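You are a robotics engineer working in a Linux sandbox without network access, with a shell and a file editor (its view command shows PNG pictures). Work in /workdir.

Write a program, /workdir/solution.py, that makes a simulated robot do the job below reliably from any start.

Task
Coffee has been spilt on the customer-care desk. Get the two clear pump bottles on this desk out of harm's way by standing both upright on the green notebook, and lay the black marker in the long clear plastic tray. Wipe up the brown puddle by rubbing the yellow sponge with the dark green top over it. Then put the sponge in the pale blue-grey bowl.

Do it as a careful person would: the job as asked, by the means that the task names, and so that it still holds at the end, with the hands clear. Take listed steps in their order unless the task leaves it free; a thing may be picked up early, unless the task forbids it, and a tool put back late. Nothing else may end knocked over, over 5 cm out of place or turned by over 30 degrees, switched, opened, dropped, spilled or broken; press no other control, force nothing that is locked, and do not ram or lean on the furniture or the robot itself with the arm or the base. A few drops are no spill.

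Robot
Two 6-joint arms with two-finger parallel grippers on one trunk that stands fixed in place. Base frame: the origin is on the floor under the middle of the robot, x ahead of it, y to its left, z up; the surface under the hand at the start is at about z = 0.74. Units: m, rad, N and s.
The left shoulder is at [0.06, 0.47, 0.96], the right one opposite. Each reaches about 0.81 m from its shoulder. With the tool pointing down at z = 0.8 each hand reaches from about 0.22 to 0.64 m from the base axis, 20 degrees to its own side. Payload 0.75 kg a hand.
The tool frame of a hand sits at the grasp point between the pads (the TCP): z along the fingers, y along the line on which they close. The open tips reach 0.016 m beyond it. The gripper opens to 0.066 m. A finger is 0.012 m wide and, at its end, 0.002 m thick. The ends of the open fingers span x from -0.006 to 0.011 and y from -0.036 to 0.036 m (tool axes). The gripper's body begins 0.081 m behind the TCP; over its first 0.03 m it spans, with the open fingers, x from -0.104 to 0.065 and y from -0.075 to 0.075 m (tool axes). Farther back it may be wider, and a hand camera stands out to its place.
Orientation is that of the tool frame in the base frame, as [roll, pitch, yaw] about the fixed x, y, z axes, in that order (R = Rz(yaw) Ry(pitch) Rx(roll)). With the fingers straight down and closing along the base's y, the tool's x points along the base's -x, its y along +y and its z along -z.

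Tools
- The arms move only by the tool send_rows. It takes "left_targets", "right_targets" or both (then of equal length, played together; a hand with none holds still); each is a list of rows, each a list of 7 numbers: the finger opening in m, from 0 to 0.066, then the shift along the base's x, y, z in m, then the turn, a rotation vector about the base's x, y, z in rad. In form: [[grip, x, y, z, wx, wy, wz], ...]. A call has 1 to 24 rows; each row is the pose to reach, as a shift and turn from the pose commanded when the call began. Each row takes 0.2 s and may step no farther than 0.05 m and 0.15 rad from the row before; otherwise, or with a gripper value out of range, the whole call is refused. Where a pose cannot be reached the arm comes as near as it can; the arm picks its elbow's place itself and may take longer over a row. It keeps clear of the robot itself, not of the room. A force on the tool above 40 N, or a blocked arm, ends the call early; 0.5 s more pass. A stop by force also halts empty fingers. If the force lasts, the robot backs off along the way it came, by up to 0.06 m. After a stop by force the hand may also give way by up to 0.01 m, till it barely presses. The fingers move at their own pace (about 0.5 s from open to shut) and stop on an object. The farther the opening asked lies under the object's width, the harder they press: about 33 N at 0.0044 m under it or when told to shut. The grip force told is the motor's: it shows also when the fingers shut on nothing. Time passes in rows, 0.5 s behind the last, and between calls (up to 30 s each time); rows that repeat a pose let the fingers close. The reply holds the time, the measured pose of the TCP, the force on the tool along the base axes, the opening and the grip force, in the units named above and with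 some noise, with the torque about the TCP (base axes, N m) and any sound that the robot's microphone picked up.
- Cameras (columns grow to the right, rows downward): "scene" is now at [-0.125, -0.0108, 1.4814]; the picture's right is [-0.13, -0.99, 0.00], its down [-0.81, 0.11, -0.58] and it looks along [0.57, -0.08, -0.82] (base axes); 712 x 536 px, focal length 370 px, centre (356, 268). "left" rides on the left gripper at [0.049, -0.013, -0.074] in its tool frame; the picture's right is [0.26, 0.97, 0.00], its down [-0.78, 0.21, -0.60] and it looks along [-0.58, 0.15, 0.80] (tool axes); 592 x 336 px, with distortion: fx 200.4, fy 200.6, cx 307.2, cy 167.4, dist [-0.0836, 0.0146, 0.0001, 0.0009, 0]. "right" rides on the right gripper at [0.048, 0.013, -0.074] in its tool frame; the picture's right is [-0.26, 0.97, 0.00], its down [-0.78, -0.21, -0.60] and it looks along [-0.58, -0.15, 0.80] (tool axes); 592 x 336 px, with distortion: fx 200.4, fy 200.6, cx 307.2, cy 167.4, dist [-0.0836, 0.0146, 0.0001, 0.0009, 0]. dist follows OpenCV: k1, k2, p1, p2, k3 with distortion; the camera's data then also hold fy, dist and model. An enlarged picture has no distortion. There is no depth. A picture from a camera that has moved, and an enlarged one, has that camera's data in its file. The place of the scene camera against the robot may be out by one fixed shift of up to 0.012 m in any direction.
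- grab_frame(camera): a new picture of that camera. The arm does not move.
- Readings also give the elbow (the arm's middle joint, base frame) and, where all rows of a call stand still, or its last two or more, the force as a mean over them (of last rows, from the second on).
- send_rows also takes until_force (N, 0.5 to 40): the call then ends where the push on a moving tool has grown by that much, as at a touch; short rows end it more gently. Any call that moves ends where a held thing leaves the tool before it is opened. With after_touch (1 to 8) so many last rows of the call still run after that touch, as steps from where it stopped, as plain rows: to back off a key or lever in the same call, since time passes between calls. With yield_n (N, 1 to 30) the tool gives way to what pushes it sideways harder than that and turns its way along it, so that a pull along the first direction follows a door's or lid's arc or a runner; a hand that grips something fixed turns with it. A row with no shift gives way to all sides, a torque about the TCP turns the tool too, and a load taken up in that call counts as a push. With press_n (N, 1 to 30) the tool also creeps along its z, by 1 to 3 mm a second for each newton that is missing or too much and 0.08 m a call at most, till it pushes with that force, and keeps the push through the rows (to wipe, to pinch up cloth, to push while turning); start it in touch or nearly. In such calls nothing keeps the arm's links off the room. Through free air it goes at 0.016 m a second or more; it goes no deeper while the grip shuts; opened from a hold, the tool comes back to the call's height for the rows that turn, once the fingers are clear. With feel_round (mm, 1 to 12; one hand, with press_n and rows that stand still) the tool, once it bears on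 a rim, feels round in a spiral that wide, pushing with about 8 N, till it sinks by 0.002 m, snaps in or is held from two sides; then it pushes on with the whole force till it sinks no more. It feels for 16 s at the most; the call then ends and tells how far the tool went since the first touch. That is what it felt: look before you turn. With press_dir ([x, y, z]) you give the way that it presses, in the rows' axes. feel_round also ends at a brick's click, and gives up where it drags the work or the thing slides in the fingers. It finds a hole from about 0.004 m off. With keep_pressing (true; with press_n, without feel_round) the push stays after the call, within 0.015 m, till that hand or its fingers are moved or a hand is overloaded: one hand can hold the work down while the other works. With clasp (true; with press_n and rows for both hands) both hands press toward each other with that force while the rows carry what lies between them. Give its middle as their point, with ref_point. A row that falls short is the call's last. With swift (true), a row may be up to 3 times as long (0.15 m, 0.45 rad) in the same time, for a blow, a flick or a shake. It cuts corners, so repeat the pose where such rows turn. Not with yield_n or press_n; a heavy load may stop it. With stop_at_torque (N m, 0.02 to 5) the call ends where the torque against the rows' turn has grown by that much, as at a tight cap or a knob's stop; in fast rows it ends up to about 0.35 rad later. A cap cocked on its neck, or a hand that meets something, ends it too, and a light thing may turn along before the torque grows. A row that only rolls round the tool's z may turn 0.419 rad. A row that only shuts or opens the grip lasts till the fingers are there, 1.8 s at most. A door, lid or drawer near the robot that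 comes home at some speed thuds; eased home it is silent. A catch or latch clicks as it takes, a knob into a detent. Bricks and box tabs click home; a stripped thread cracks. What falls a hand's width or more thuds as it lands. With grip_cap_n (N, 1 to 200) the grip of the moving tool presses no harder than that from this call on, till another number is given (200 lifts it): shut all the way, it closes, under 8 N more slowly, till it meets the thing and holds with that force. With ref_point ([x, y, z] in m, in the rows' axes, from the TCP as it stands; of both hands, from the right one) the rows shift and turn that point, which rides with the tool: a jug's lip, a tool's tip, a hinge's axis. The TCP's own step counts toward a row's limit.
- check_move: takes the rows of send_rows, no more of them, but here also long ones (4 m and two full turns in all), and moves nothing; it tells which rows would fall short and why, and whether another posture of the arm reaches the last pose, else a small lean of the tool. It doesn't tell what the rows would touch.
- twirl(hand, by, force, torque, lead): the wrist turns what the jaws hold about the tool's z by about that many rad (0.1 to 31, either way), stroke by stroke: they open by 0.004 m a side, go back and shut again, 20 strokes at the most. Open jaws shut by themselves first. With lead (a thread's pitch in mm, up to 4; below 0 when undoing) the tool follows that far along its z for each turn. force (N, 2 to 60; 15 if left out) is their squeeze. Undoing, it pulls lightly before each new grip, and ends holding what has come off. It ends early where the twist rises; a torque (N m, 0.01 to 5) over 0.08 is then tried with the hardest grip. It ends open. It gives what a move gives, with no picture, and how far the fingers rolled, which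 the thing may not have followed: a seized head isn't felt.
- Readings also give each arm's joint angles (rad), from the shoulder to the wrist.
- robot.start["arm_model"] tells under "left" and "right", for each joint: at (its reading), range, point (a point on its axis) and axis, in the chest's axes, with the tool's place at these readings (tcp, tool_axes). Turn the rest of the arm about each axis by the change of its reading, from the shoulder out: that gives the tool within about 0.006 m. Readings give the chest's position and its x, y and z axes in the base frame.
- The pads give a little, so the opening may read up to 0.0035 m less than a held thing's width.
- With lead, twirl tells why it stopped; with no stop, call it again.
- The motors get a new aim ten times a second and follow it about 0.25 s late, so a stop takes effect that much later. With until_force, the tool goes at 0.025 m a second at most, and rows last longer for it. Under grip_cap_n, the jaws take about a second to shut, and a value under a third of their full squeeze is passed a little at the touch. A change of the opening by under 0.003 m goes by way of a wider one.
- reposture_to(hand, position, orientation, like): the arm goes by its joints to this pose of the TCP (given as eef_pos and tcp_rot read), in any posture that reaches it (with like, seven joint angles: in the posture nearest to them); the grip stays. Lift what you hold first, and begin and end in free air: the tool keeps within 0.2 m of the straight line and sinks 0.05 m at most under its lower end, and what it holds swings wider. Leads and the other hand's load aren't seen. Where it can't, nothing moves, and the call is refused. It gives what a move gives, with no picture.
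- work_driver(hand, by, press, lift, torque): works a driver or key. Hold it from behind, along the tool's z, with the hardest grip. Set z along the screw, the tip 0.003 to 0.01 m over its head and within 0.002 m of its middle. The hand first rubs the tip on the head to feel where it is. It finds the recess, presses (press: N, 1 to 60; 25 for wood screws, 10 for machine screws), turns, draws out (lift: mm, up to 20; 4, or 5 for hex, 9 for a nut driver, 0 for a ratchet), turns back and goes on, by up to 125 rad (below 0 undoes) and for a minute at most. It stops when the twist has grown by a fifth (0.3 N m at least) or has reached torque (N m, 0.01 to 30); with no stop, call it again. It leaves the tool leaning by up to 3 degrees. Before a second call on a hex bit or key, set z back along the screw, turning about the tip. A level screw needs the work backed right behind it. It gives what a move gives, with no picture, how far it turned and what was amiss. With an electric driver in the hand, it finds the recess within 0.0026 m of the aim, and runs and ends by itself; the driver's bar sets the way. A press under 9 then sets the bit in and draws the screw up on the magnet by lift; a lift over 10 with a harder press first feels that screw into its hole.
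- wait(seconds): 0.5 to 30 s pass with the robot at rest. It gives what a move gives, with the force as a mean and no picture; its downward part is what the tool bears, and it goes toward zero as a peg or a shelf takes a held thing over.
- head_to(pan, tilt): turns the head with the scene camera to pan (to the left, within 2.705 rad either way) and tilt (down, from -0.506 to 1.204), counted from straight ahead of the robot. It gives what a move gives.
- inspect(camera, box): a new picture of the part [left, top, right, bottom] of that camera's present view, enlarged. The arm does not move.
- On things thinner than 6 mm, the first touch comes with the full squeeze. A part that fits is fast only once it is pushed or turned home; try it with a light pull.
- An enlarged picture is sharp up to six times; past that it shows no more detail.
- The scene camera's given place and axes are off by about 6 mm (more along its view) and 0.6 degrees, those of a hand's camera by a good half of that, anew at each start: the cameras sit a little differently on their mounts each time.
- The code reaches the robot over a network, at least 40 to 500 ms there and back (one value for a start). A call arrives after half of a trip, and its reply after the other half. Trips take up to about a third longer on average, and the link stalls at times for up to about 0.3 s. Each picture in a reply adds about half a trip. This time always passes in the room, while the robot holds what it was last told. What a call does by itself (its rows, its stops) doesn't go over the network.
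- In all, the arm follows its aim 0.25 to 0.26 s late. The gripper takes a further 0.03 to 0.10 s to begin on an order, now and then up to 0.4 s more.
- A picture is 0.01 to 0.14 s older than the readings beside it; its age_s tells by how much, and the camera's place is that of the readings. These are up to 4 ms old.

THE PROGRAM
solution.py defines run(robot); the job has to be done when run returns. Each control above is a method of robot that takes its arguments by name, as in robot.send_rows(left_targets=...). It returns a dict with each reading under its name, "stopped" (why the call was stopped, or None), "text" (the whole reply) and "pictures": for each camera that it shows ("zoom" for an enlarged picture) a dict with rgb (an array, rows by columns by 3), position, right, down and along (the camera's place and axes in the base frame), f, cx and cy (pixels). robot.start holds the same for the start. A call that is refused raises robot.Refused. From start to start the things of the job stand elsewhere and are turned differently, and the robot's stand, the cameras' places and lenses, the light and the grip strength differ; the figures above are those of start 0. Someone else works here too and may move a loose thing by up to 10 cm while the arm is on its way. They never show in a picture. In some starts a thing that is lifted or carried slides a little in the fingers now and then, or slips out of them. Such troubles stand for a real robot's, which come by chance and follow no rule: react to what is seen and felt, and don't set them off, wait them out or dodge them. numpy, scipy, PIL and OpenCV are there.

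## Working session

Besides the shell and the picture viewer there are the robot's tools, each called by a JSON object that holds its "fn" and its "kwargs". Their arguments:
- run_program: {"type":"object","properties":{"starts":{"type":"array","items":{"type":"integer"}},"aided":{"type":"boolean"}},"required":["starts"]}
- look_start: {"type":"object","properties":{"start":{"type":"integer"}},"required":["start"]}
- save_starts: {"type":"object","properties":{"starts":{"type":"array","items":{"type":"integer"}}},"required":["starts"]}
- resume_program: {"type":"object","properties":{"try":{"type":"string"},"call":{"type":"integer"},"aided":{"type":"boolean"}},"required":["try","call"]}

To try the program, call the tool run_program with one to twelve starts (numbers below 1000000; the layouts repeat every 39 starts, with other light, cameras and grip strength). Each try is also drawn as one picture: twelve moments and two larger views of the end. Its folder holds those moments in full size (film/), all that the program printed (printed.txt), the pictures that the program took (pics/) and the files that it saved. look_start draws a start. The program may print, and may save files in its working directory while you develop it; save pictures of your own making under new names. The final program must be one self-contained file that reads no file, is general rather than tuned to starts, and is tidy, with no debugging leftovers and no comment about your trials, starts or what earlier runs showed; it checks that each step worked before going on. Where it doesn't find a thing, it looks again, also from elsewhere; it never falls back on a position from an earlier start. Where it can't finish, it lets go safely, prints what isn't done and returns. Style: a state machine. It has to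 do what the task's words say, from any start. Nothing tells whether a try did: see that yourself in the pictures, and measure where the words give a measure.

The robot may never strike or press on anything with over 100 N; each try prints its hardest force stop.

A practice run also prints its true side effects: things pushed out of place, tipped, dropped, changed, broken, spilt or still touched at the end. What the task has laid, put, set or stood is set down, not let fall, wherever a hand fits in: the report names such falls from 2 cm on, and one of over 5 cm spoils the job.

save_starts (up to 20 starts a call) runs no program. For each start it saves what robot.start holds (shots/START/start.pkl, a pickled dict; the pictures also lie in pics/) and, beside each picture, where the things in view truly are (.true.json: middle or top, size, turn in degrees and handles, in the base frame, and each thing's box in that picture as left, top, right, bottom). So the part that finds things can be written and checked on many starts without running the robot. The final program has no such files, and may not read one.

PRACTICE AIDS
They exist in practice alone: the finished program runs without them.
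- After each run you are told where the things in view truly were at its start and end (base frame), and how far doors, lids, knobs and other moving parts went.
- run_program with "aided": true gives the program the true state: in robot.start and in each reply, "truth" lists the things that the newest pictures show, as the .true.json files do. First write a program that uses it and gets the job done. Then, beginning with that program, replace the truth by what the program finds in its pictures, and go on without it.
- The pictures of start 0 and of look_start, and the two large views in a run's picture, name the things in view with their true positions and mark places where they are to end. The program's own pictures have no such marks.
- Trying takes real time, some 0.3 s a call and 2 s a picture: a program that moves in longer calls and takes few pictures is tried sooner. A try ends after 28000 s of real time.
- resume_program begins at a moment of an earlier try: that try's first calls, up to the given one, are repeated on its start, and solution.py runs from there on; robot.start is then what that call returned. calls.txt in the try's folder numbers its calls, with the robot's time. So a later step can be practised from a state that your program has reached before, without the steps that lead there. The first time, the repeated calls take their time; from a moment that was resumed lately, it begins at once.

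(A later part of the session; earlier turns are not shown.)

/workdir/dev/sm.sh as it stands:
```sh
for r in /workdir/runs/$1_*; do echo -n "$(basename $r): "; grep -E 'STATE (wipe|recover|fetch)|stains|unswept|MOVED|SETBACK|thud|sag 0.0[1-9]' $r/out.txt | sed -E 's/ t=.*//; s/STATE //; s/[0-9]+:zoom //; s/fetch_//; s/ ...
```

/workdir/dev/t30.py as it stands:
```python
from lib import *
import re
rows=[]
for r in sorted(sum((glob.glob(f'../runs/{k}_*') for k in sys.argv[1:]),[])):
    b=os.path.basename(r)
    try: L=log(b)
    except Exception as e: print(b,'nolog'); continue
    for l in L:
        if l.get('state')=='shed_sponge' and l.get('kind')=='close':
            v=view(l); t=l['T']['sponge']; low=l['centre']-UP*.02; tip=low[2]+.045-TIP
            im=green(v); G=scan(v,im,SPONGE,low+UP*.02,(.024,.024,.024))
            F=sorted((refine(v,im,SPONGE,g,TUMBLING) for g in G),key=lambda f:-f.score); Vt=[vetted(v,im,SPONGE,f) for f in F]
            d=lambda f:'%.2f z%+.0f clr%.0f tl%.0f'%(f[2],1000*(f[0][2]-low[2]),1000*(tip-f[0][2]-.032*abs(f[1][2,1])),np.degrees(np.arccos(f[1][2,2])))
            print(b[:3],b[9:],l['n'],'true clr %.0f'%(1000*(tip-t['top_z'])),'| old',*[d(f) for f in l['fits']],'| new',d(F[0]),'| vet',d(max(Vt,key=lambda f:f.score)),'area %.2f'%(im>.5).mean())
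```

{"fn": "run_program", "kwargs": {"starts": [100,101,102,103,104,105,106,107,108,109,110,111], "aided": true}}

```text
start 100: the program ran to its end; ended at 423 s after 191 calls; force stops 0; side effects: none; picture: runs/035_start100/film.png
truly, at the start (base frame, m): front sanitizer bottle middle [0.513, 0.009, 0.835], turned 3.0 degrees; notebook middle [0.337, 0.21, 0.746], turned -57.0 degrees; back sanitizer bottle middle [0.62, -0.063, 0.831], turned -11.0 degrees; marker middle [0.48, -0.283, 0.749], turned -180.0 degrees; acrylic pen tray top [0.402, -0.38, 0.743], turned 180.0 degrees; sponge middle [0.314, -0.034, 0.756]; plastic bowl middle [0.35, -0.222, 0.768], turned 80.0 degrees; front sanitizer bottle pump middle [0.51, 0.006, 0.95], slid to -0.0 (shut 0.0, open 0.013); acrylic pen tray middle [0.402, -0.38, 0.764], turned 180.0 degrees; marker cap middle [0.479, -0.331, 0.75], turned -180.0 degrees; back sanitizer bottle pump middle [0.624, -0.064, 0.942], slid to -0.0 (shut 0.0, open 0.013); mug middle [0.59, 0.68, 0.787], turned 20.0 degrees; coaching phone mute key middle [0.659, 0.781, 0.801], slid to 0.0 (shut 0.0, open 0.002); coaching phone hold key middle [0.677, 0.781, 0.823], slid to 0.0 (shut 0.0, open 0.002); coaching phone speaker key middle [0.641, 0.781, 0.78], slid to 0.0 (shut 0.0, open 0.002); control key middle [0.591, -0.384, 0.754], slid to 0.0 (shut 0.0, open 0.003)
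truly, at the end (base frame, m): front sanitizer bottle middle [0.377, 0.238, 0.848], turned 12.0 degrees; notebook middle [0.337, 0.21, 0.746], turned -57.0 degrees; back sanitizer bottle middle [0.296, 0.201, 0.844], turned 25.0 degrees; marker middle [0.412, -0.383, 0.753], turned 88.0 degrees; acrylic pen tray top [0.403, -0.382, 0.743], turned 177.0 degrees; sponge middle [0.352, -0.223, 0.76]; plastic bowl middle [0.352, -0.223, 0.768], turned 83.0 degrees; front sanitizer bottle pump middle [0.374, 0.235, 0.963], slid to -0.0 (shut 0.0, open 0.013); back sanitizer bottle pump middle [0.3, 0.203, 0.955], slid to -0.0 (shut 0.0, open 0.013); marker cap middle [0.365, -0.38, 0.754], turned 88.0 degrees; acrylic pen tray middle [0.403, -0.382, 0.764], turned 177.0 degrees; mug middle [0.59, 0.68, 0.787], turned 20.0 degrees; control key middle [0.591, -0.384, 0.754], slid to 0.0 (shut 0.0, open 0.003); function key middle [0.611, -0.398, 0.754], slid to 0.0 (shut 0.0, open 0.003); ticket card middle [0.57, 0.37, 0.74], turned -87.0 degrees
truly, parts that move: front sanitizer bottle pump slides from 0 (shut) to 13 (open) mm: -0 at the start, -0 to -0 on the way, -0 at the end; back sanitizer bottle pump slides from 0 (shut) to 13 (open) mm: -0 at the start, -0 to -0 on the way, -0 at the end; coaching phone mute key slides from 0 (shut) to 2 (open) mm: 0 at the start, 0 to 0 on the way, 0 at the end; coaching phone hold key slides from 0 (shut) to 2 (open) mm: 0 at the start, 0 to 0 on the way, 0 at the end; coaching phone speaker key slides from 0 (shut) to 2 (open) mm: 0 at the start, 0 to 0 on the way, 0 at the end; control key slides from 0 (shut) to 3 (open) mm: 0 at the start, 0 to 0 on the way, 0 at the end; caps key slides from 0 (shut) to 3 (open) mm: 0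 at the start, 0 to 0 on the way, 0 at the end; tab key slides from 0 (shut) to 3 (open) mm: 0 at the start, 0 to 0 on the way, 0 at the end
The job is done.

start 101: the program ran to its end; ended at 337 s after 172 calls; force stops 0; side effects: none; picture: runs/035_start101/film.png
truly, at the start (base frame, m): front sanitizer bottle middle [0.511, -0.046, 0.835], turned 4.0 degrees; notebook middle [0.327, 0.077, 0.746], turned 61.0 degrees; back sanitizer bottle middle [0.603, -0.113, 0.831], turned 117.0 degrees; marker middle [0.48, -0.333, 0.749], turned -180.0 degrees; acrylic pen tray top [0.403, -0.43, 0.743], turned -180.0 degrees; sponge middle [0.309, -0.108, 0.756]; plastic bowl middle [0.327, -0.274, 0.768], turned -105.0 degrees; acrylic pen tray middle [0.403, -0.43, 0.764], turned -180.0 degrees; marker cap middle [0.479, -0.38, 0.75], turned -180.0 degrees; mug middle [0.59, 0.63, 0.787], turned 20.0 degrees; front sanitizer bottle pump middle [0.508, -0.049, 0.95], slid to -0.0 (shut 0.0, open 0.013); back sanitizer bottle pump middle [0.601, -0.109, 0.942], slid to -0.0 (shut 0.0, open 0.013); control key middle [0.591, -0.434, 0.754], slid to 0.0 (shut 0.0, open 0.003); shift key middle [0.61, -0.424, 0.755], slid to 0.0 (shut 0.0, open 0.003); caps key middle [0.616, -0.406, 0.756], slid to 0.0 (shut 0.0, open 0.003); tab key middle [0.625, -0.388, 0.757], slid to 0.0 (shut 0.0, open 0.003)
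truly, at the end (base frame, m): front sanitizer bottle middle [0.288, 0.12, 0.848], turned 26.0 degrees; notebook middle [0.327, 0.077, 0.746], turned 61.0 degrees; back sanitizer bottle middle [0.368, 0.067, 0.844], turned 142.0 degrees; marker middle [0.412, -0.438, 0.753], turned 92.0 degrees; acrylic pen tray top [0.402, -0.435, 0.743], turned -180.0 degrees; sponge middle [0.327, -0.277, 0.76]; plastic bowl middle [0.328, -0.277, 0.768], turned -104.0 degrees; marker cap middle [0.364, -0.439, 0.754], turned 92.0 degrees; acrylic pen tray middle [0.402, -0.435, 0.764], turned -180.0 degrees; mug middle [0.59, 0.63, 0.787], turned 20.0 degrees; control key middle [0.591, -0.434, 0.754], slid to 0.0 (shut 0.0, open 0.003); front sanitizer bottle pump middle [0.287, 0.117, 0.963], slid to -0.0 (shut 0.0, open 0.013); function key middle [0.611, -0.448, 0.754], slid to 0.0 (shut 0.0, open 0.003); shift key middle [0.61, -0.424, 0.755], slid to 0.0 (shut 0.0, open 0.003); caps key middle [0.616, -0.406, 0.756], slid to 0.0 (shut 0.0, open 0.003); alt key middle [0.63, -0.461, 0.754], slid to 0.0 (shut 0.0, open 0.003)
truly, parts that move: front sanitizer bottle pump slides from 0 (shut) to 13 (open) mm: -0 at the start, -0 to -0 on the way, -0 at the end; back sanitizer bottle pump slides from 0 (shut) to 13 (open) mm: -0 at the start, -0 to -0 on the way, -0 at the end; control key slides from 0 (shut) to 3 (open) mm: 0 at the start, 0 to 0 on the way, 0 at the end; shift key slides from 0 (shut) to 3 (open) mm: 0 at the start, 0 to 0 on the way, 0 at the end; caps key slides from 0 (shut) to 3 (open) mm: 0 at the start, 0 to 0 on the way, 0 at the end; tab key slides from 0 (shut) to 3 (open) mm: 0 at the start, 0 to 0 on the way, 0 at the end; tick key slides from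 0 (shut) to 3 (open) mm: 0 at the start, 0 to 0 on the way, 0 at the end; function key slides from 0 (shut) to 3 (open) mm: 0 at the start, 0 to 0 on the way, 0 at the end
The job is done.

start 102: the program ran to its end; ended at 356 s after 181 calls; force stops 0; side effects: none; picture: runs/035_start102/film.png
truly, at the start (base frame, m): front sanitizer bottle middle [0.552, 0.028, 0.835], turned 41.0 degrees; notebook middle [0.327, 0.18, 0.746], turned 62.0 degrees; back sanitizer bottle middle [0.572, -0.152, 0.831], turned -164.0 degrees; marker middle [0.48, -0.233, 0.749], turned -180.0 degrees; acrylic pen tray top [0.402, -0.33, 0.743], turned 180.0 degrees; sponge middle [0.262, -0.004, 0.756]; plastic bowl middle [0.34, -0.16, 0.768], turned 180.0 degrees; back sanitizer bottle pump middle [0.568, -0.154, 0.942], slid to -0.0 (shut 0.0, open 0.013); acrylic pen tray middle [0.402, -0.33, 0.764], turned 180.0 degrees; marker cap middle [0.479, -0.281, 0.75], turned -180.0 degrees; front sanitizer bottle pump middle [0.552, 0.024, 0.95], slid to -0.0 (shut 0.0, open 0.013); mug middle [0.59, 0.73, 0.787], turned 20.0 degrees; control key middle [0.591, -0.334, 0.754], slid to 0.0 (shut 0.0, open 0.003); caps key middle [0.616, -0.306, 0.756], slid to 0.0 (shut 0.0, open 0.003); shift key middle [0.609, -0.324, 0.755], slid to 0.0 (shut 0.0, open 0.003); tab key middle [0.625, -0.289, 0.757], slid to 0.0 (shut 0.0, open 0.003)
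truly, at the end (base frame, m): front sanitizer bottle middle [0.294, 0.217, 0.848], turned 36.0 degrees; notebook middle [0.327, 0.18, 0.746], turned 62.0 degrees; back sanitizer bottle middle [0.349, 0.157, 0.844], turned -131.0 degrees; marker middle [0.409, -0.334, 0.753], turned 95.0 degrees; acrylic pen tray top [0.402, -0.335, 0.743], turned -178.0 degrees; sponge middle [0.34, -0.157, 0.761]; plastic bowl middle [0.341, -0.16, 0.768], turned -180.0 degrees; front sanitizer bottle pump middle [0.294, 0.213, 0.963], slid to -0.0 (shut 0.0, open 0.013); marker cap middle [0.362, -0.338, 0.754], turned 95.0 degrees; acrylic pen tray middle [0.402, -0.335, 0.764], turned -178.0 degrees; back sanitizer bottle pump middle [0.346, 0.153, 0.955], slid to -0.0 (shut 0.0, open 0.013); ticket card middle [0.57, 0.42, 0.74], turned -87.0 degrees; mug middle [0.59, 0.73, 0.787], turned 20.0 degrees
truly, parts that move: back sanitizer bottle pump slides from 0 (shut) to 13 (open) mm: -0 at the start, -0 to -0 on the way, -0 at the end; front sanitizer bottle pump slides from 0 (shut) to 13 (open) mm: -0 at the start, -0 to -0 on the way, -0 at the end; control key slides from 0 (shut) to 3 (open) mm: 0 at the start, 0 to 0 on the way, 0 at the end; caps key slides from 0 (shut) to 3 (open) mm: 0 at the start, 0 to 0 on the way, 0 at the end; shift key slides from 0 (shut) to 3 (open) mm: 0 at the start, 0 to 0 on the way, 0 at the end; tab key slides from 0 (shut) to 3 (open) mm: 0 at the start, 0 to 0 on the way, 0 at the end; tick key slides from 0 (shut) to 3 (open) mm: 0 at the start, 0 to 0 on the way, 0 at the end; escape key slides from 0 (shut) to 3 (open) mm: 0 at the start, 0 to 0 on the way, 0 at the end
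The job is done.

start 103: the program ran to its end; ended at 451 s after 199 calls; force stops 0; side effects: none; picture: runs/035_start103/film.png
truly, at the start (base frame, m): front sanitizer bottle middle [0.554, 0.021, 0.835], turned 177.0 degrees; notebook middle [0.331, 0.202, 0.746], turned -58.0 degrees; back sanitizer bottle middle [0.565, -0.065, 0.831], turned 23.0 degrees; marker middle [0.48, -0.233, 0.749], turned -180.0 degrees; acrylic pen tray top [0.402, -0.33, 0.743], turned 180.0 degrees; sponge middle [0.278, -0.011, 0.756]; plastic bowl middle [0.34, -0.16, 0.768], turned 180.0 degrees; back sanitizer bottle pump middle [0.569, -0.063, 0.942], slid to -0.0 (shut 0.0, open 0.013); front sanitizer bottle pump middle [0.557, 0.024, 0.95], slid to -0.0 (shut 0.0, open 0.013); acrylic pen tray middle [0.402, -0.33, 0.764], turned 180.0 degrees; marker cap middle [0.479, -0.281, 0.75], turned -180.0 degrees; control key middle [0.591, -0.334, 0.754], slid to 0.0 (shut 0.0, open 0.003); caps key middle [0.616, -0.306, 0.756], slid to 0.0 (shut 0.0, open 0.003); tab key middle [0.625, -0.289, 0.757], slid to 0.0 (shut 0.0, open 0.003); tick key middle [0.632, -0.27, 0.758], slid to 0.0 (shut 0.0, open 0.003); shift key middle [0.609, -0.324, 0.755], slid to 0.0 (shut 0.0, open 0.003)
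truly, at the end (base frame, m): front sanitizer bottle middle [0.369, 0.235, 0.848], turned -178.0 degrees; notebook middle [0.331, 0.202, 0.746], turned -58.0 degrees; back sanitizer bottle middle [0.296, 0.165, 0.844], turned 54.0 degrees; marker middle [0.412, -0.331, 0.753], turned 91.0 degrees; acrylic pen tray top [0.402, -0.331, 0.743], turned -180.0 degrees; sponge middle [0.34, -0.157, 0.761]; plastic bowl middle [0.339, -0.157, 0.768], turned 178.0 degrees; front sanitizer bottle pump middle [0.372, 0.238, 0.963], slid to -0.0 (shut 0.0, open 0.013); back sanitizer bottle pump middle [0.298, 0.169, 0.955], slid to -0.0 (shut 0.0, open 0.013); marker cap middle [0.365, -0.331, 0.754], turned 91.0 degrees; acrylic pen tray middle [0.402, -0.331, 0.764], turned -180.0 degrees; ticket card middle [0.57, 0.42, 0.74], turned -87.0 degrees; mug middle [0.59, 0.73, 0.787], turned 20.0 degrees
truly, parts that move: back sanitizer bottle pump slides from 0 (shut) to 13 (open) mm: -0 at the start, -0 to -0 on the way, -0 at the end; front sanitizer bottle pump slides from 0 (shut) to 13 (open) mm: -0 at the start, -0 to -0 on the way, -0 at the end; control key slides from 0 (shut) to 3 (open) mm: 0 at the start, 0 to 0 on the way, 0 at the end; caps key slides from 0 (shut) to 3 (open) mm: 0 at the start, 0 to 0 on the way, 0 at the end; tab key slides from 0 (shut) to 3 (open) mm: 0 at the start, 0 to 0 on the way, 0 at the end; tick key slides from 0 (shut) to 3 (open) mm: 0 at the start, 0 to 0 on the way, 0 at the end; shift key slides from 0 (shut) to 3 (open) mm: 0 at the start, 0 to 0 on the way, 0 at the end; escape key slides from 0 (shut) to 3 (open) mm: 0 at the start, 0 to 0 on the way, 0 at the end
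The job is done.

start 104: the program ran to its end; ended at 339 s after 181 calls; force stops 0; side effects: none; picture: runs/035_start104/film.png
truly, at the start (base frame, m): front sanitizer bottle middle [0.54, 0.081, 0.835], turned 63.0 degrees; notebook middle [0.402, 0.33, 0.746], turned -164.0 degrees; back sanitizer bottle middle [0.63, 0.054, 0.831], turned -74.0 degrees; marker middle [0.48, -0.183, 0.749], turned -180.0 degrees; acrylic pen tray top [0.402, -0.28, 0.743], turned 180.0 degrees; sponge middle [0.31, 0.092, 0.756]; plastic bowl middle [0.356, -0.106, 0.768], turned -12.0 degrees; front sanitizer bottle pump middle [0.541, 0.077, 0.95], slid to -0.0 (shut 0.0, open 0.013); acrylic pen tray middle [0.402, -0.28, 0.764], turned 180.0 degrees; marker cap middle [0.479, -0.231, 0.75], turned -180.0 degrees; back sanitizer bottle pump middle [0.631, 0.05, 0.942], slid to -0.0 (shut 0.0, open 0.013); control key middle [0.591, -0.284, 0.754], slid to 0.0 (shut 0.0, open 0.003); caps key middle [0.616, -0.256, 0.756], slid to 0.0 (shut 0.0, open 0.003); tab key middle [0.625, -0.239, 0.757], slid to 0.0 (shut 0.0, open 0.003); tick key middle [0.632, -0.22, 0.758], slid to 0.0 (shut 0.0, open 0.003); shift key middle [0.609, -0.274, 0.755], slid to 0.0 (shut 0.0, open 0.003)
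truly, at the end (base frame, m): front sanitizer bottle middle [0.387, 0.276, 0.848], turned 71.0 degrees; notebook middle [0.402, 0.33, 0.746], turned -164.0 degrees; back sanitizer bottle middle [0.407, 0.386, 0.844], turned -48.0 degrees; marker middle [0.412, -0.284, 0.753], turned 94.0 degrees; acrylic pen tray top [0.402, -0.283, 0.743], turned -178.0 degrees; sponge middle [0.354, -0.129, 0.763]; plastic bowl middle [0.353, -0.122, 0.768], turned -10.0 degrees; back sanitizer bottle pump middle [0.41, 0.384, 0.955], slid to -0.0 (shut 0.0, open 0.013); front sanitizer bottle pump middle [0.388, 0.272, 0.963], slid to -0.0 (shut 0.0, open 0.013); marker cap middle [0.365, -0.286, 0.754], turned 94.0 degrees; acrylic pen tray middle [0.402, -0.283, 0.764], turned -178.0 degrees; ticket card middle [0.57, 0.47, 0.74], turned -87.0 degrees
truly, parts that move: front sanitizer bottle pump slides from 0 (shut) to 13 (open) mm: -0 at the start, -0 to -0 on the way, -0 at the end; back sanitizer bottle pump slides from 0 (shut) to 13 (open) mm: -0 at the start, -0 to -0 on the way, -0 at the end; control key slides from 0 (shut) to 3 (open) mm: 0 at the start, 0 to 0 on the way, 0 at the end; caps key slides from 0 (shut) to 3 (open) mm: 0 at the start, 0 to 0 on the way, 0 at the end; tab key slides from 0 (shut) to 3 (open) mm: 0 at the start, 0 to 0 on the way, 0 at the end; tick key slides from 0 (shut) to 3 (open) mm: 0 at the start, 0 to 0 on the way, 0 at the end; shift key slides from 0 (shut) to 3 (open) mm: 0 at the start, 0 to 0 on the way, 0 at the end; escape key slides from 0 (shut) to 3 (open) mm: 0 at the start, 0 to 0 on the way, 0 at the end
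The job is done.

start 105: the program ran to its end; ended at 412 s after 198 calls; force stops 0; side effects: none; picture: runs/035_start105/film.png
truly, at the start (base frame, m): front sanitizer bottle middle [0.564, 0.069, 0.835], turned 179.0 degrees; notebook middle [0.353, 0.266, 0.746], turned 177.0 degrees; back sanitizer bottle middle [0.61, -0.05, 0.831], turned 81.0 degrees; marker middle [0.53, -0.233, 0.749], turned -180.0 degrees; acrylic pen tray top [0.452, -0.33, 0.743], turned 180.0 degrees; sponge middle [0.339, 0.007, 0.756]; plastic bowl middle [0.384, -0.172, 0.768], turned 105.0 degrees; back sanitizer bottle pump middle [0.61, -0.046, 0.942], slid to -0.0 (shut 0.0, open 0.013); front sanitizer bottle pump middle [0.567, 0.072, 0.95], slid to -0.0 (shut 0.0, open 0.013); acrylic pen tray middle [0.452, -0.33, 0.764], turned 180.0 degrees; marker cap middle [0.529, -0.281, 0.75], turned -180.0 degrees; control key middle [0.641, -0.334, 0.754], slid to 0.0 (shut 0.0, open 0.003); tick key middle [0.682, -0.27, 0.758], slid to 0.0 (shut 0.0, open 0.003); tab key middle [0.675, -0.289, 0.757], slid to 0.0 (shut 0.0, open 0.003); caps key middle [0.666, -0.306, 0.756], slid to 0.0 (shut 0.0, open 0.003); escape key middle [0.694, -0.252, 0.759], slid to 0.0 (shut 0.0, open 0.003)
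truly, at the end (base frame, m): front sanitizer bottle middle [0.362, 0.316, 0.848], turned -170.0 degrees; notebook middle [0.353, 0.266, 0.746], turned 177.0 degrees; back sanitizer bottle middle [0.338, 0.224, 0.844], turned 111.0 degrees; marker middle [0.464, -0.335, 0.753], turned 92.0 degrees; acrylic pen tray top [0.452, -0.333, 0.743], turned -179.0 degrees; sponge middle [0.382, -0.167, 0.762]; plastic bowl middle [0.384, -0.172, 0.768], turned 105.0 degrees; front sanitizer bottle pump middle [0.364, 0.32, 0.963], slid to -0.0 (shut 0.0, open 0.013); back sanitizer bottle pump middle [0.336, 0.228, 0.955], slid to -0.0 (shut 0.0, open 0.013); marker cap middle [0.416, -0.335, 0.754], turned 92.0 degrees; acrylic pen tray middle [0.452, -0.333, 0.764], turned -179.0 degrees
truly, parts that move: back sanitizer bottle pump slides from 0 (shut) to 13 (open) mm: -0 at the start, -0 to -0 on the way, -0 at the end; front sanitizer bottle pump slides from 0 (shut) to 13 (open) mm: -0 at the start, -0 to -0 on the way, -0 at the end; control key slides from 0 (shut) to 3 (open) mm: 0 at the start, 0 to 0 on the way, 0 at the end; tick key slides from 0 (shut) to 3 (open) mm: 0 at the start, 0 to 0 on the way, 0 at the end; tab key slides from 0 (shut) to 3 (open) mm: 0 at the start, 0 to 0 on the way, 0 at the end; caps key slides from 0 (shut) to 3 (open) mm: 0 at the start, 0 to 0 on the way, 0 at the end; escape key slides from 0 (shut) to 3 (open) mm: 0 at the start, 0 to 0 on the way, 0 at the end; one key slides from 0 (shut) to 3 (open) mm: 0 at the start, 0 to 0 on the way, 0 at the end
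The job is done.

start 106: the program ran to its end; ended at 836 s after 515 calls; force stops 0; side effects: none; picture: runs/035_start106/film.png
truly, at the start (base frame, m): front sanitizer bottle middle [0.484, -0.028, 0.835], turned -77.0 degrees; notebook middle [0.328, 0.139, 0.746], turned -1.0 degrees; back sanitizer bottle middle [0.622, -0.067, 0.831], turned -6.0 degrees; marker middle [0.43, -0.333, 0.749], turned -180.0 degrees; acrylic pen tray top [0.352, -0.43, 0.743], turned 180.0 degrees; sponge middle [0.267, -0.071, 0.756]; plastic bowl middle [0.29, -0.26, 0.768], turned 180.0 degrees; front sanitizer bottle pump middle [0.48, -0.026, 0.95], slid to -0.0 (shut 0.0, open 0.013); marker cap middle [0.429, -0.38, 0.75], turned -180.0 degrees; acrylic pen tray middle [0.352, -0.43, 0.764], turned 180.0 degrees; tick key middle [0.582, -0.37, 0.758], slid to 0.0 (shut 0.0, open 0.003); tab key middle [0.575, -0.389, 0.757], slid to 0.0 (shut 0.0, open 0.003); caps key middle [0.566, -0.406, 0.756], slid to 0.0 (shut 0.0, open 0.003); control key middle [0.541, -0.434, 0.754], slid to 0.0 (shut 0.0, open 0.003); shift key middle [0.559, -0.424, 0.755], slid to 0.0 (shut 0.0, open 0.003); escape key middle [0.594, -0.352, 0.759], slid to 0.0 (shut 0.0, open 0.003)
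truly, at the end (base frame, m): front sanitizer bottle middle [0.323, 0.184, 0.848], turned -55.0 degrees; notebook middle [0.328, 0.139, 0.746], turned -1.0 degrees; back sanitizer bottle middle [0.34, 0.085, 0.844], turned 21.0 degrees; marker middle [0.356, -0.426, 0.753], turned 95.0 degrees; acrylic pen tray top [0.353, -0.426, 0.743], turned -178.0 degrees; sponge middle [0.285, -0.061, 0.756]; plastic bowl middle [0.29, -0.26, 0.768], turned 180.0 degrees; acrylic pen tray middle [0.353, -0.426, 0.764], turned -178.0 degrees; marker cap middle [0.309, -0.429, 0.754], turned 95.0 degrees; front sanitizer bottle pump middle [0.319, 0.185, 0.963], slid to -0.0 (shut 0.0, open 0.013); mug middle [0.54, 0.63, 0.787], turned 20.0 degrees; control key middle [0.541, -0.434, 0.754], slid to 0.0 (shut 0.0, open 0.003); function key middle [0.561, -0.448, 0.754], slid to 0.0 (shut 0.0, open 0.003); shift key middle [0.559, -0.424, 0.755], slid to 0.0 (shut 0.0, open 0.003); alt key middle [0.58, -0.461, 0.754], slid to 0.0 (shut 0.0, open 0.003); caps key middle [0.566, -0.406, 0.756], slid to 0.0 (shut 0.0, open 0.003)
truly, parts that move: front sanitizer bottle pump slides from 0 (shut) to 13 (open) mm: -0 at the start, -0 to -0 on the way, -0 at the end; tick key slides from 0 (shut) to 3 (open) mm: 0 at the start, 0 to 0 on the way, 0 at the end; tab key slides from 0 (shut) to 3 (open) mm: 0 at the start, 0 to 0 on the way, 0 at the end; caps key slides from 0 (shut) to 3 (open) mm: 0 at the start, 0 to 0 on the way, 0 at the end; control key slides from 0 (shut) to 3 (open) mm: 0 at the start, 0 to 0 on the way, 0 at the end; shift key slides from 0 (shut) to 3 (open) mm: 0 at the start, 0 to 0 on the way, 0 at the end; escape key slides from 0 (shut) to 3 (open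) mm: 0 at the start, 0 to 0 on the way, 0 at the end; one key slides from 0 (shut) to 3 (open) mm: 0 at the start, 0 to 0 on the way, 0 at the end
Setback in fetch_sponge: the fingers get no hold
Setback in recover: the fingers get no hold
Setback in recover: the fingers get no hold
Setback in recover: the load has slipped
Setback in recover: the fingers get no hold
Setback in recover: the fingers get no hold
Setback in recover: the fingers get no hold
Setback in recover: the fingers get no hold
Setback in recover: the load has slipped
Setback in fetch_sponge: the fingers get no hold
Setback in recover: the fingers get no hold
Setback in recover: the fingers get no hold
Setback in recover: the fingers get no hold
Setback in fetch_sponge: the fingers get no hold
Setback in fetch_sponge: the fingers get no hold
Setback in recover: the fingers get no hold
Setback in recover: the fingers get no hold
Not done: wiping up the puddle; putting the sponge in the bowl

start 107: the program ran to its end; ended at 434 s after 190 calls; force stops 0; side effects: none; picture: runs/035_start107/film.png
truly, at the start (base frame, m): front sanitizer bottle middle [0.366, 0.398, 0.835], turned 164.0 degrees; notebook middle [0.202, 0.321, 0.746], turned -35.0 degrees; back sanitizer bottle middle [0.574, 0.409, 0.831], turned -80.0 degrees; marker middle [0.539, 0.139, 0.749], turned -135.0 degrees; acrylic pen tray top [0.554, 0.016, 0.743], turned -135.0 degrees; sponge middle [0.269, 0.184, 0.756]; plastic bowl middle [0.399, 0.093, 0.768], turned -68.0 degrees; front sanitizer bottle pump middle [0.369, 0.4, 0.95], slid to -0.0 (shut 0.0, open 0.013); back sanitizer bottle pump middle [0.575, 0.405, 0.942], slid to -0.0 (shut 0.0, open 0.013); extension card middle [0.247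, 0.544, 0.74], turned -49.0 degrees; acrylic pen tray middle [0.554, 0.016, 0.764], turned -135.0 degrees; marker cap middle [0.572, 0.105, 0.75], turned -135.0 degrees; ticket card middle [0.141, 0.665, 0.74], turned -42.0 degrees; pencil middle [0.227, 0.735, 0.743], turned -135.0 degrees; plastic fork middle [0.67, 0.3, 0.744], turned -176.0 degrees; pencil middle [0.255, 0.757, 0.743], turned -137.0 degrees
truly, at the end (base frame, m): front sanitizer bottle middle [0.222, 0.28, 0.848], turned 127.0 degrees; notebook middle [0.202, 0.321, 0.746], turned -35.0 degrees; back sanitizer bottle middle [0.228, 0.354, 0.844], turned -104.0 degrees; marker middle [0.555, -0.005, 0.755], turned 47.0 degrees; sponge middle [0.416, 0.044, 0.761]; plastic bowl middle [0.414, 0.045, 0.768], turned -78.0 degrees; back sanitizer bottle pump middle [0.227, 0.349, 0.955], slid to -0.0 (shut 0.0, open 0.013); front sanitizer bottle pump middle [0.226, 0.279, 0.963], slid to -0.0 (shut 0.0, open 0.013); extension card middle [0.247, 0.544, 0.74], turned -49.0 degrees; pencil middle [0.227, 0.735, 0.743], turned -135.0 degrees; pencil middle [0.255, 0.757, 0.743], turned -137.0 degrees; pencil middle [0.283, 0.779, 0.743], turned -140.0 degrees
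truly, parts that move: front sanitizer bottle pump slides from 0 (shut) to 13 (open) mm: -0 at the start, -0 to -0 on the way, -0 at the end; back sanitizer bottle pump slides from 0 (shut) to 13 (open) mm: -0 at the start, -0 to -0 on the way, -0 at the end; escape key slides from 0 (shut) to 3 (open) mm: 0 at the start, 0 to 0 on the way, 0 at the end; tick key slides from 0 (shut) to 3 (open) mm: 0 at the start, 0 to 0 on the way, 0 at the end; one key slides from 0 (shut) to 3 (open) mm: 0 at the start, 0 to 0 on the way, 0 at the end; function one key slides from 0 (shut) to 3 (open) mm: 0 at the start, 0 to 0 on the way, 0 at the end; tab key slides from 0 (shut) to 3 (open) mm: 0 at the start, 0 to 0 on the way, 0 at the end; function two key slides from 0 (shut) to 3 (open) mm: 0 at the start, 0 to 0 on the way, 0 at the end
The job is done.

start 108: the program ran to its end; ended at 383 s after 188 calls; force stops 0; side effects: none; picture: runs/035_start108/film.png
truly, at the start (base frame, m): front sanitizer bottle middle [0.593, -0.008, 0.835], turned 93.0 degrees; notebook middle [0.432, 0.178, 0.746], turned -66.0 degrees; back sanitizer bottle middle [0.67, -0.133, 0.831], turned 125.0 degrees; marker middle [0.53, -0.283, 0.749], turned -180.0 degrees; acrylic pen tray top [0.452, -0.38, 0.743], turned 180.0 degrees; sponge middle [0.305, -0.048, 0.756]; plastic bowl middle [0.39, -0.21, 0.768], turned 180.0 degrees; acrylic pen tray middle [0.452, -0.38, 0.764], turned 180.0 degrees; marker cap middle [0.529, -0.331, 0.75], turned -180.0 degrees; front sanitizer bottle pump middle [0.596, -0.011, 0.95], slid to -0.0 (shut 0.0, open 0.013); back sanitizer bottle pump middle [0.667, -0.13, 0.942], slid to -0.0 (shut 0.0, open 0.013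); control key middle [0.641, -0.384, 0.754], slid to 0.0 (shut 0.0, open 0.003); shift key middle [0.659, -0.374, 0.755], slid to 0.0 (shut 0.0, open 0.003); caps key middle [0.666, -0.356, 0.756], slid to 0.0 (shut 0.0, open 0.003); tab key middle [0.675, -0.339, 0.757], slid to 0.0 (shut 0.0, open 0.003); function key middle [0.661, -0.398, 0.754], slid to 0.0 (shut 0.0, open 0.003)
truly, at the end (base frame, m): front sanitizer bottle middle [0.471, 0.206, 0.848], turned 103.0 degrees; notebook middle [0.432, 0.178, 0.746], turned -66.0 degrees; back sanitizer bottle middle [0.39, 0.154, 0.844], turned 159.0 degrees; marker middle [0.465, -0.384, 0.753], turned 91.0 degrees; acrylic pen tray top [0.453, -0.381, 0.743], turned 180.0 degrees; sponge middle [0.39, -0.207, 0.76]; plastic bowl middle [0.39, -0.207, 0.768], turned 179.0 degrees; marker cap middle [0.418, -0.383, 0.754], turned 91.0 degrees; front sanitizer bottle pump middle [0.474, 0.204, 0.963], slid to -0.0 (shut 0.0, open 0.013); acrylic pen tray middle [0.453, -0.381, 0.764], turned 180.0 degrees; back sanitizer bottle pump middle [0.386, 0.155, 0.955], slid to -0.0 (shut 0.0, open 0.013)
truly, parts that move: front sanitizer bottle pump slides from 0 (shut) to 13 (open) mm: -0 at the start, -0 to -0 on the way, -0 at the end; back sanitizer bottle pump slides from 0 (shut) to 13 (open) mm: -0 at the start, -0 to -0 on the way, -0 at the end; control key slides from 0 (shut) to 3 (open) mm: 0 at the start, 0 to 0 on the way, 0 at the end; shift key slides from 0 (shut) to 3 (open) mm: 0 at the start, 0 to 0 on the way, 0 at the end; caps key slides from 0 (shut) to 3 (open) mm: 0 at the start, 0 to 0 on the way, 0 at the end; tab key slides from 0 (shut) to 3 (open) mm: 0 at the start, 0 to 0 on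 the way, 0 at the end; function key slides from 0 (shut) to 3 (open) mm: 0 at the start, 0 to 0 on the way, 0 at the end; tick key slides from 0 (shut) to 3 (open) mm: 0 at the start, 0 to 0 on the way, 0 at the end
The job is done.

start 109: the program ran to its end; ended at 378 s after 182 calls; force stops 0; side effects: none; picture: runs/035_start109/film.png
truly, at the start (base frame, m): front sanitizer bottle middle [0.532, 0.01, 0.835], turned 81.0 degrees; notebook middle [0.386, 0.201, 0.746], turned 160.0 degrees; back sanitizer bottle middle [0.558, -0.143, 0.831], turned 124.0 degrees; marker middle [0.48, -0.283, 0.749], turned -180.0 degrees; acrylic pen tray top [0.402, -0.38, 0.743], turned 180.0 degrees; sponge middle [0.282, 0.005, 0.756]; plastic bowl middle [0.335, -0.197, 0.768], turned 154.0 degrees; front sanitizer bottle pump middle [0.534, 0.006, 0.95], slid to -0.0 (shut 0.0, open 0.013); back sanitizer bottle pump middle [0.555, -0.14, 0.942], slid to -0.0 (shut 0.0, open 0.013); acrylic pen tray middle [0.402, -0.38, 0.764], turned 180.0 degrees; marker cap middle [0.479, -0.331, 0.75], turned -180.0 degrees; extension card middle [0.56, 0.21, 0.74], turned -94.0 degrees; control key middle [0.591, -0.384, 0.754], slid to 0.0 (shut 0.0, open 0.003); tick key middle [0.632, -0.32, 0.758], slid to 0.0 (shut 0.0, open 0.003); caps key middle [0.616, -0.356, 0.756], slid to 0.0 (shut 0.0, open 0.003); tab key middle [0.625, -0.339, 0.757], slid to 0.0 (shut 0.0, open 0.003)
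truly, at the end (base frame, m): front sanitizer bottle middle [0.406, 0.243, 0.848], turned 91.0 degrees; notebook middle [0.386, 0.201, 0.746], turned 160.0 degrees; back sanitizer bottle middle [0.361, 0.148, 0.844], turned 154.0 degrees; marker middle [0.408, -0.377, 0.753], turned 99.0 degrees; acrylic pen tray top [0.403, -0.378, 0.743], turned -180.0 degrees; sponge middle [0.329, -0.201, 0.761]; plastic bowl middle [0.327, -0.2, 0.768], turned 155.0 degrees; front sanitizer bottle pump middle [0.409, 0.24, 0.963], slid to -0.0 (shut 0.0, open 0.013); marker cap middle [0.361, -0.384, 0.754], turned 99.0 degrees; acrylic pen tray middle [0.403, -0.378, 0.764], turned -180.0 degrees; back sanitizer bottle pump middle [0.357, 0.149, 0.955], slid to -0.0 (shut 0.0, open 0.013); mug middle [0.59, 0.68, 0.787], turned 20.0 degrees; control key middle [0.591, -0.384, 0.754], slid to 0.0 (shut 0.0, open 0.003); ticket card middle [0.57, 0.37, 0.74], turned -87.0 degrees
truly, parts that move: front sanitizer bottle pump slides from 0 (shut) to 13 (open) mm: -0 at the start, -0 to -0 on the way, -0 at the end; back sanitizer bottle pump slides from 0 (shut) to 13 (open) mm: -0 at the start, -0 to -0 on the way, -0 at the end; control key slides from 0 (shut) to 3 (open) mm: 0 at the start, 0 to 0 on the way, 0 at the end; tick key slides from 0 (shut) to 3 (open) mm: 0 at the start, 0 to 0 on the way, 0 at the end; caps key slides from 0 (shut) to 3 (open) mm: 0 at the start, 0 to 0 on the way, 0 at the end; tab key slides from 0 (shut) to 3 (open) mm: 0 at the start, 0 to 0 on the way, 0 at the end; shift key slides from 0 (shut) to 3 (open) mm: 0 at the start, 0 to 0 on the way, 0 at the end; escape key slides from 0 (shut) to 3 (open) mm: 0 at the start, 0 to 0 on the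 way, 0 at the end
The job is done.

start 110: the program ran to its end; ended at 365 s after 184 calls; force stops 0; side effects: none; picture: runs/035_start110/film.png
truly, at the start (base frame, m): front sanitizer bottle middle [0.531, 0.08, 0.835], turned -86.0 degrees; notebook middle [0.322, 0.269, 0.746], turned 149.0 degrees; back sanitizer bottle middle [0.555, -0.026, 0.831], turned 129.0 degrees; marker middle [0.48, -0.233, 0.749], turned -180.0 degrees; acrylic pen tray top [0.402, -0.33, 0.743], turned 180.0 degrees; sponge middle [0.291, 0.024, 0.756]; plastic bowl middle [0.346, -0.152, 0.768], turned 87.0 degrees; front sanitizer bottle pump middle [0.528, 0.083, 0.95], slid to -0.0 (shut 0.0, open 0.013); back sanitizer bottle pump middle [0.552, -0.023, 0.942], slid to -0.0 (shut 0.0, open 0.013); extension card middle [0.56, 0.26, 0.74], turned -94.0 degrees; acrylic pen tray middle [0.402, -0.33, 0.764], turned 180.0 degrees; marker cap middle [0.479, -0.281, 0.75], turned -180.0 degrees; ticket card middle [0.57, 0.42, 0.74], turned -87.0 degrees; control key middle [0.591, -0.334, 0.754], slid to 0.0 (shut 0.0, open 0.003)
truly, at the end (base frame, m): front sanitizer bottle middle [0.359, 0.307, 0.848], turned -75.0 degrees; notebook middle [0.322, 0.269, 0.746], turned 149.0 degrees; back sanitizer bottle middle [0.283, 0.229, 0.844], turned 160.0 degrees; marker middle [0.409, -0.335, 0.753], turned 95.0 degrees; acrylic pen tray top [0.402, -0.334, 0.743], turned -178.0 degrees; sponge middle [0.35, -0.156, 0.761]; plastic bowl middle [0.346, -0.152, 0.768], turned 87.0 degrees; front sanitizer bottle pump middle [0.355, 0.309, 0.963], slid to -0.0 (shut 0.0, open 0.013); back sanitizer bottle pump middle [0.278, 0.23, 0.955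], slid to -0.0 (shut 0.0, open 0.013); marker cap middle [0.361, -0.337, 0.754], turned 95.0 degrees; acrylic pen tray middle [0.402, -0.334, 0.764], turned -178.0 degrees; ticket card middle [0.57, 0.42, 0.74], turned -87.0 degrees; mug middle [0.59, 0.73, 0.787], turned 20.0 degrees
truly, parts that move: front sanitizer bottle pump slides from 0 (shut) to 13 (open) mm: -0 at the start, -0 to -0 on the way, -0 at the end; back sanitizer bottle pump slides from 0 (shut) to 13 (open) mm: -0 at the start, -0 to -0 on the way, -0 at the end; control key slides from 0 (shut) to 3 (open) mm: 0 at the start, 0 to 0 on the way, 0 at the end; escape key slides from 0 (shut) to 3 (open) mm: 0 at the start, 0 to 0 on the way, 0 at the end; tick key slides from 0 (shut) to 3 (open) mm: 0 at the start, 0 to 0 on the way, 0 at the end; tab key slides from 0 (shut) to 3 (open) mm: 0 at the start, 0 to 0 on the way, 0 at the end; one key slides from 0 (shut) to 3 (open) mm: 0 at the start, 0 to 0 on the way, 0 at the end; caps key slides from 0 (shut) to 3 (open) mm: 0 at the start, 0 to 0 on the way, 0 at the end
The job is done.

start 111: the program ran to its end; ended at 334 s after 176 calls; force stops 0; side effects: none; picture: runs/035_start111/film.png
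truly, at the start (base frame, m): front sanitizer bottle middle [0.448, 0.023, 0.835], turned 127.0 degrees; notebook middle [0.348, 0.199, 0.746], turned 5.0 degrees; back sanitizer bottle middle [0.53, -0.097, 0.831], turned -93.0 degrees; marker middle [0.43, -0.283, 0.749], turned -180.0 degrees; acrylic pen tray top [0.353, -0.38, 0.743], turned -180.0 degrees; sponge middle [0.311, 0.011, 0.756]; plastic bowl middle [0.285, -0.229, 0.768], turned -38.0 degrees; front sanitizer bottle pump middle [0.452, 0.022, 0.95], slid to -0.0 (shut 0.0, open 0.013); back sanitizer bottle pump middle [0.53, -0.101, 0.942], slid to -0.0 (shut 0.0, open 0.013); marker cap middle [0.429, -0.33, 0.75], turned -180.0 degrees; tick key middle [0.582, -0.32, 0.758], slid to 0.0 (shut 0.0, open 0.003); escape key middle [0.594, -0.302, 0.759], slid to 0.0 (shut 0.0, open 0.003); tab key middle [0.575, -0.338, 0.757], slid to 0.0 (shut 0.0, open 0.003); caps key middle [0.566, -0.356, 0.756], slid to 0.0 (shut 0.0, open 0.003); acrylic pen tray middle [0.353, -0.38, 0.764], turned -180.0 degrees; control key middle [0.541, -0.384, 0.754], slid to 0.0 (shut 0.0, open 0.003)
truly, at the end (base frame, m): front sanitizer bottle middle [0.344, 0.244, 0.848], turned 138.0 degrees; notebook middle [0.348, 0.199, 0.746], turned 5.0 degrees; back sanitizer bottle middle [0.372, 0.153, 0.844], turned -68.0 degrees; marker middle [0.365, -0.382, 0.753], turned 89.0 degrees; acrylic pen tray top [0.353, -0.381, 0.743], turned 180.0 degrees; sponge middle [0.287, -0.225, 0.761]; plastic bowl middle [0.285, -0.225, 0.768], turned -39.0 degrees; front sanitizer bottle pump middle [0.348, 0.244, 0.963], slid to -0.0 (shut 0.0, open 0.013); acrylic pen tray middle [0.353, -0.381, 0.764], turned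 180.0 degrees; marker cap middle [0.318, -0.38, 0.754], turned 89.0 degrees; mug middle [0.54, 0.68, 0.787], turned 20.0 degrees; back sanitizer bottle pump middle [0.374, 0.15, 0.955], slid to -0.0 (shut 0.0, open 0.013); control key middle [0.541, -0.384, 0.754], slid to 0.0 (shut 0.0, open 0.003); ticket card middle [0.52, 0.37, 0.74], turned -87.0 degrees; function key middle [0.561, -0.398, 0.754], slid to 0.0 (shut 0.0, open 0.003); shift key middle [0.56, -0.374, 0.755], slid to 0.0 (shut 0.0, open 0.003)
truly, parts that move: front sanitizer bottle pump slides from 0 (shut) to 13 (open) mm: -0 at the start, -0 to -0 on the way, -0 at the end; back sanitizer bottle pump slides from 0 (shut) to 13 (open) mm: -0 at the start, -0 to -0 on the way, -0 at the end; tick key slides from 0 (shut) to 3 (open) mm: 0 at the start, 0 to 0 on the way, 0 at the end; escape key slides from 0 (shut) to 3 (open) mm: 0 at the start, 0 to 0 on the way, 0 at the end; tab key slides from 0 (shut) to 3 (open) mm: 0 at the start, 0 to 0 on the way, 0 at the end; caps key slides from 0 (shut) to 3 (open) mm: 0 at the start, 0 to 0 on the way, 0 at the end; control key slides from 0 (shut) to 3 (open) mm: 0 at the start, 0 to 0 on the way, 0 at the end; shift key slides from 0 (shut) to 3 (open) mm: 0 at the start, 0 to 0 on the way, 0 at the end
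The job is done.
```

```bash
cd /workdir/dev; sh sm.sh 035; python t30.py 035 | cut -c1-52
```

```text
035_start100: bottle;bottle;sag 0.0323 0.0194;sag 0.0352 0.02;sag 0.0353 0.02;sag 0.0350 0.02;sag 0.0356 0.02;sag 0.0354 0.02;sag 0.0354 0.02;sag 0.0353 0.02;sag 0.0355 0.02;sag 0.0356 0.02;sag 0.0356 0.02;sag 0.0356 0.02;marker;sponge;159 MOVED sponge [0.314, -0.023, 0.756] [0.313, -0.025, 0.777] None;wipe;unswept 0 1094;stains 0;stains 0;
035_start101: bottle;bottle;marker;sponge;142 MOVED sponge [0.297, -0.109, 0.756] [0.297, -0.107, 0.782] None;wipe;unswept 0 1090;stains 0;stains 0;
035_start102: bottle;bottle;marker;sponge;149 MOVED sponge [0.25, -0.003, 0.756] [0.251, -0.002, 0.778] None;wipe;unswept 0 1095;stains 0;stains 0;
035_start103: bottle;bottle;marker;sponge;142 MOVED sponge [0.267, -0.006, 0.756] [0.266, -0.006, 0.779] None;wipe;unswept 0 1019;stains 0;167 MOVED sponge [0.345, -0.155, 0.766] [0.339, -0.163, 0.775] None;169 MOVED sponge [0.339, -0.163, 0.775] [0.341, -0.159, 0.76] None;177 MOVED sponge [0.341, -0.156, 0.76] [0.339, -0.158, 0.776] None;178 MOVED sponge [0.339, -0.158, 0.776] [0.339, -0.159, 0.789] None;179 MOVED sponge [0.339, -0.159, 0.789] [0.333, -0.164, 0.8] None;181 MOVED sponge [0.333, -0.164, 0.8] [0.339, -0.159, 0.777] None;stains 0;
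035_start104: bottle;bottle;marker;sponge;148 MOVED sponge [0.304, 0.095, 0.756] [0.296, 0.098, 0.756] None;151 MOVED sponge [0.296, 0.099, 0.756] [0.298, 0.097, 0.782] None;wipe;unswept 0 1052;stains 0;171 MOVED sponge [0.357, -0.133, 0.772] [0.355, -0.13, 0.763] None;stains 0;
035_start105: bottle;bottle;marker;sponge;162 MOVED sponge [0.346, -0.003, 0.756] [0.346, -0.003, 0.778] None;wipe;unswept 0 1017;stains 0;stains 0;
035_start106: bottle;bottle;marker;sponge;152 SETBACK Setback('the fingers get no hold');152 recover;164 SETBACK Setback('the fingers get no hold');164 recover;176 SETBACK Setback('the fingers get no hold');176 recover;179 SETBACK Halt('the load has slipped');179 recover;191 SETBACK Setback('the fingers get no hold');191 recover;203 SETBACK Setback('the fingers get no hold');203 recover;215 SETBACK Setback('the fingers get no hold');215 recover;230 MOVED sponge [0.273, -0.085, 0.759] [0.272, -0.081, 0.775] None;231 MOVED sponge [0.272, -0.081, 0.775] [0.273, -0.082, 0.787] None;234 MOVED sponge [0.273, -0.082, 0.787] [0.273, -0.082, 0.762] None;249 SETBACK Setback('the fingers get no hold');249 SETBACK Setback('the fingers get no hold');249 recover;257 SETBACK Halt('the load has slipped');257 recover;sponge;274 MOVED sponge [0.275, -0.078, 0.756] [0.275, -0.069, 0.756] None;287 SETBACK Setback('the fingers get no hold');287 recover;299 SETBACK Setback('the fingers get no hold');299 recover;311 SETBACK Setback('the fingers get no hold');311 recover;323 SETBACK Setback('the fingers get no hold');323 recover;sponge;355 MOVED sponge [0.27, -0.072, 0.756] [0.269, -0.063, 0.756] None;368 SETBACK Setback('the fingers get no hold');368 recover;380 MOVED sponge [0.269, -0.06, 0.761] [0.285, -0.061, 0.766] None;383 MOVED sponge [0.285, -0.061, 0.766] [0.273, -0.057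, 0.756] None;sponge;413 MOVED sponge [0.274, -0.06, 0.756] [0.274, -0.051, 0.756] None;426 SETBACK Setback('the fingers get no hold');426 recover;438 SETBACK Setback('the fingers get no hold');438 recover;450 SETBACK Setback('the fingers get no hold');450 recover;459 MOVED sponge [0.273, -0.038, 0.763] [0.274, -0.039, 0.781] None;460 MOVED sponge [0.274, -0.039, 0.781] [0.291, -0.038, 0.792] None;462 MOVED sponge [0.291, -0.038, 0.792] [0.274, -0.039, 0.766] None;478 MOVED sponge [0.272, -0.038, 0.763] [0.273, -0.04, 0.782] None;479 MOVED sponge [0.273, -0.04, 0.782] [0.291, -0.039, 0.793] None;482 MOVED sponge [0.291, -0.039, 0.793] [0.274, -0.039, 0.771] None;492 MOVED sponge [0.273, -0.037, 0.756] [0.273, -0.038, 0.764] None;493 MOVED sponge [0.273, -0.038, 0.764] [0.275, -0.04, 0.781] None;494 MOVED sponge [0.275, -0.04, 0.781] [0.292, -0.038, 0.791] None;497 MOVED sponge [0.292, -0.038, 0.791] [0.275, -0.038, 0.769] None;512 SETBACK Setback('the fingers get no hold');512 SETBACK Setback('the fingers get no hold');513 MOVED sponge [0.274, -0.035, 0.758] [0.285, -0.061, 0.756] None;
035_start107: bottle;bottle;marker;96 MOVED plastic bowl [0.399, 0.093, 0.768] [0.412, 0.041, 0.768] 0;marker;sponge;141 MOVED sponge [0.269, 0.184, 0.756] [0.263, 0.191, 0.756] None;155 MOVED sponge [0.259, 0.195, 0.756] [0.258, 0.197, 0.778] None;wipe;unswept 0 1082;stains 0;stains 0;
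035_start108: bottle;bottle;marker;sponge;158 MOVED sponge [0.292, -0.046, 0.756] [0.292, -0.046, 0.78] None;wipe;unswept 0 1067;stains 0;stains 0;
035_start109: bottle;bottle;marker;sponge;150 MOVED sponge [0.29, 0.009, 0.756] [0.291, 0.009, 0.778] None;wipe;unswept 0 1061;stains 0;stains 0;
035_start110: bottle;bottle;marker;sponge;153 MOVED sponge [0.292, 0.036, 0.756] [0.291, 0.033, 0.776] None;wipe;unswept 0 1074;stains 0;stains 0;
035_start111: bottle;bottle;marker;sponge;145 MOVED sponge [0.312, 0.023, 0.756] [0.312, 0.022, 0.781] None;wipe;unswept 0 1028;stains 0;stains 0;
035 100 186 true clr 19 | old 0.94 z+8 clr20 tl3 | n
035 101 167 true clr 17 | old 0.96 z+8 clr21 tl2 | n
035 102 176 true clr 18 | old 0.88 z+7 clr20 tl5 | n
035 103 168 true clr -12 | old 0.96 z+21 clr-1 tl20 
035 103 180 true clr -26 | old 0.91 z+47 clr-18 tl7 
035 103 194 true clr 18 | old 0.94 z+7 clr22 tl1 | n
035 104 175 true clr 28 | old 0.88 z-7 clr35 tl3 | n
035 105 193 true clr 17 | old 0.91 z+7 clr20 tl4 | n
035 106 233 true clr -20 | old 0.96 z+43 clr-19 tl12
035 106 340 true clr 21 | old 0.96 z+11 clr17 tl3 | 
035 106 382 true clr 5 | old 0.96 z+18 clr4 tl13 | n
035 106 397 true clr 24 | old 0.96 z+9 clr18 tl4 | n
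035 106 461 true clr -13 | old 0.87 z+43 clr-19 tl9 
035 106 481 true clr -13 | old 0.88 z+44 clr-19 tl7 
035 106 496 true clr -12 | old 0.87 z+42 clr-18 tl9 
035 107 185 true clr 20 | old 0.91 z+3 clr24 tl2 | n
035 108 183 true clr 23 | old 0.92 z+5 clr24 tl2 | n
035 109 177 true clr 18 | old 0.96 z+8 clr19 tl4 | n
035 110 179 true clr 19 | old 0.93 z+3 clr26 tl3 | n
035 111 171 true clr 15 | old 0.95 z+12 clr16 tl3 | 
```

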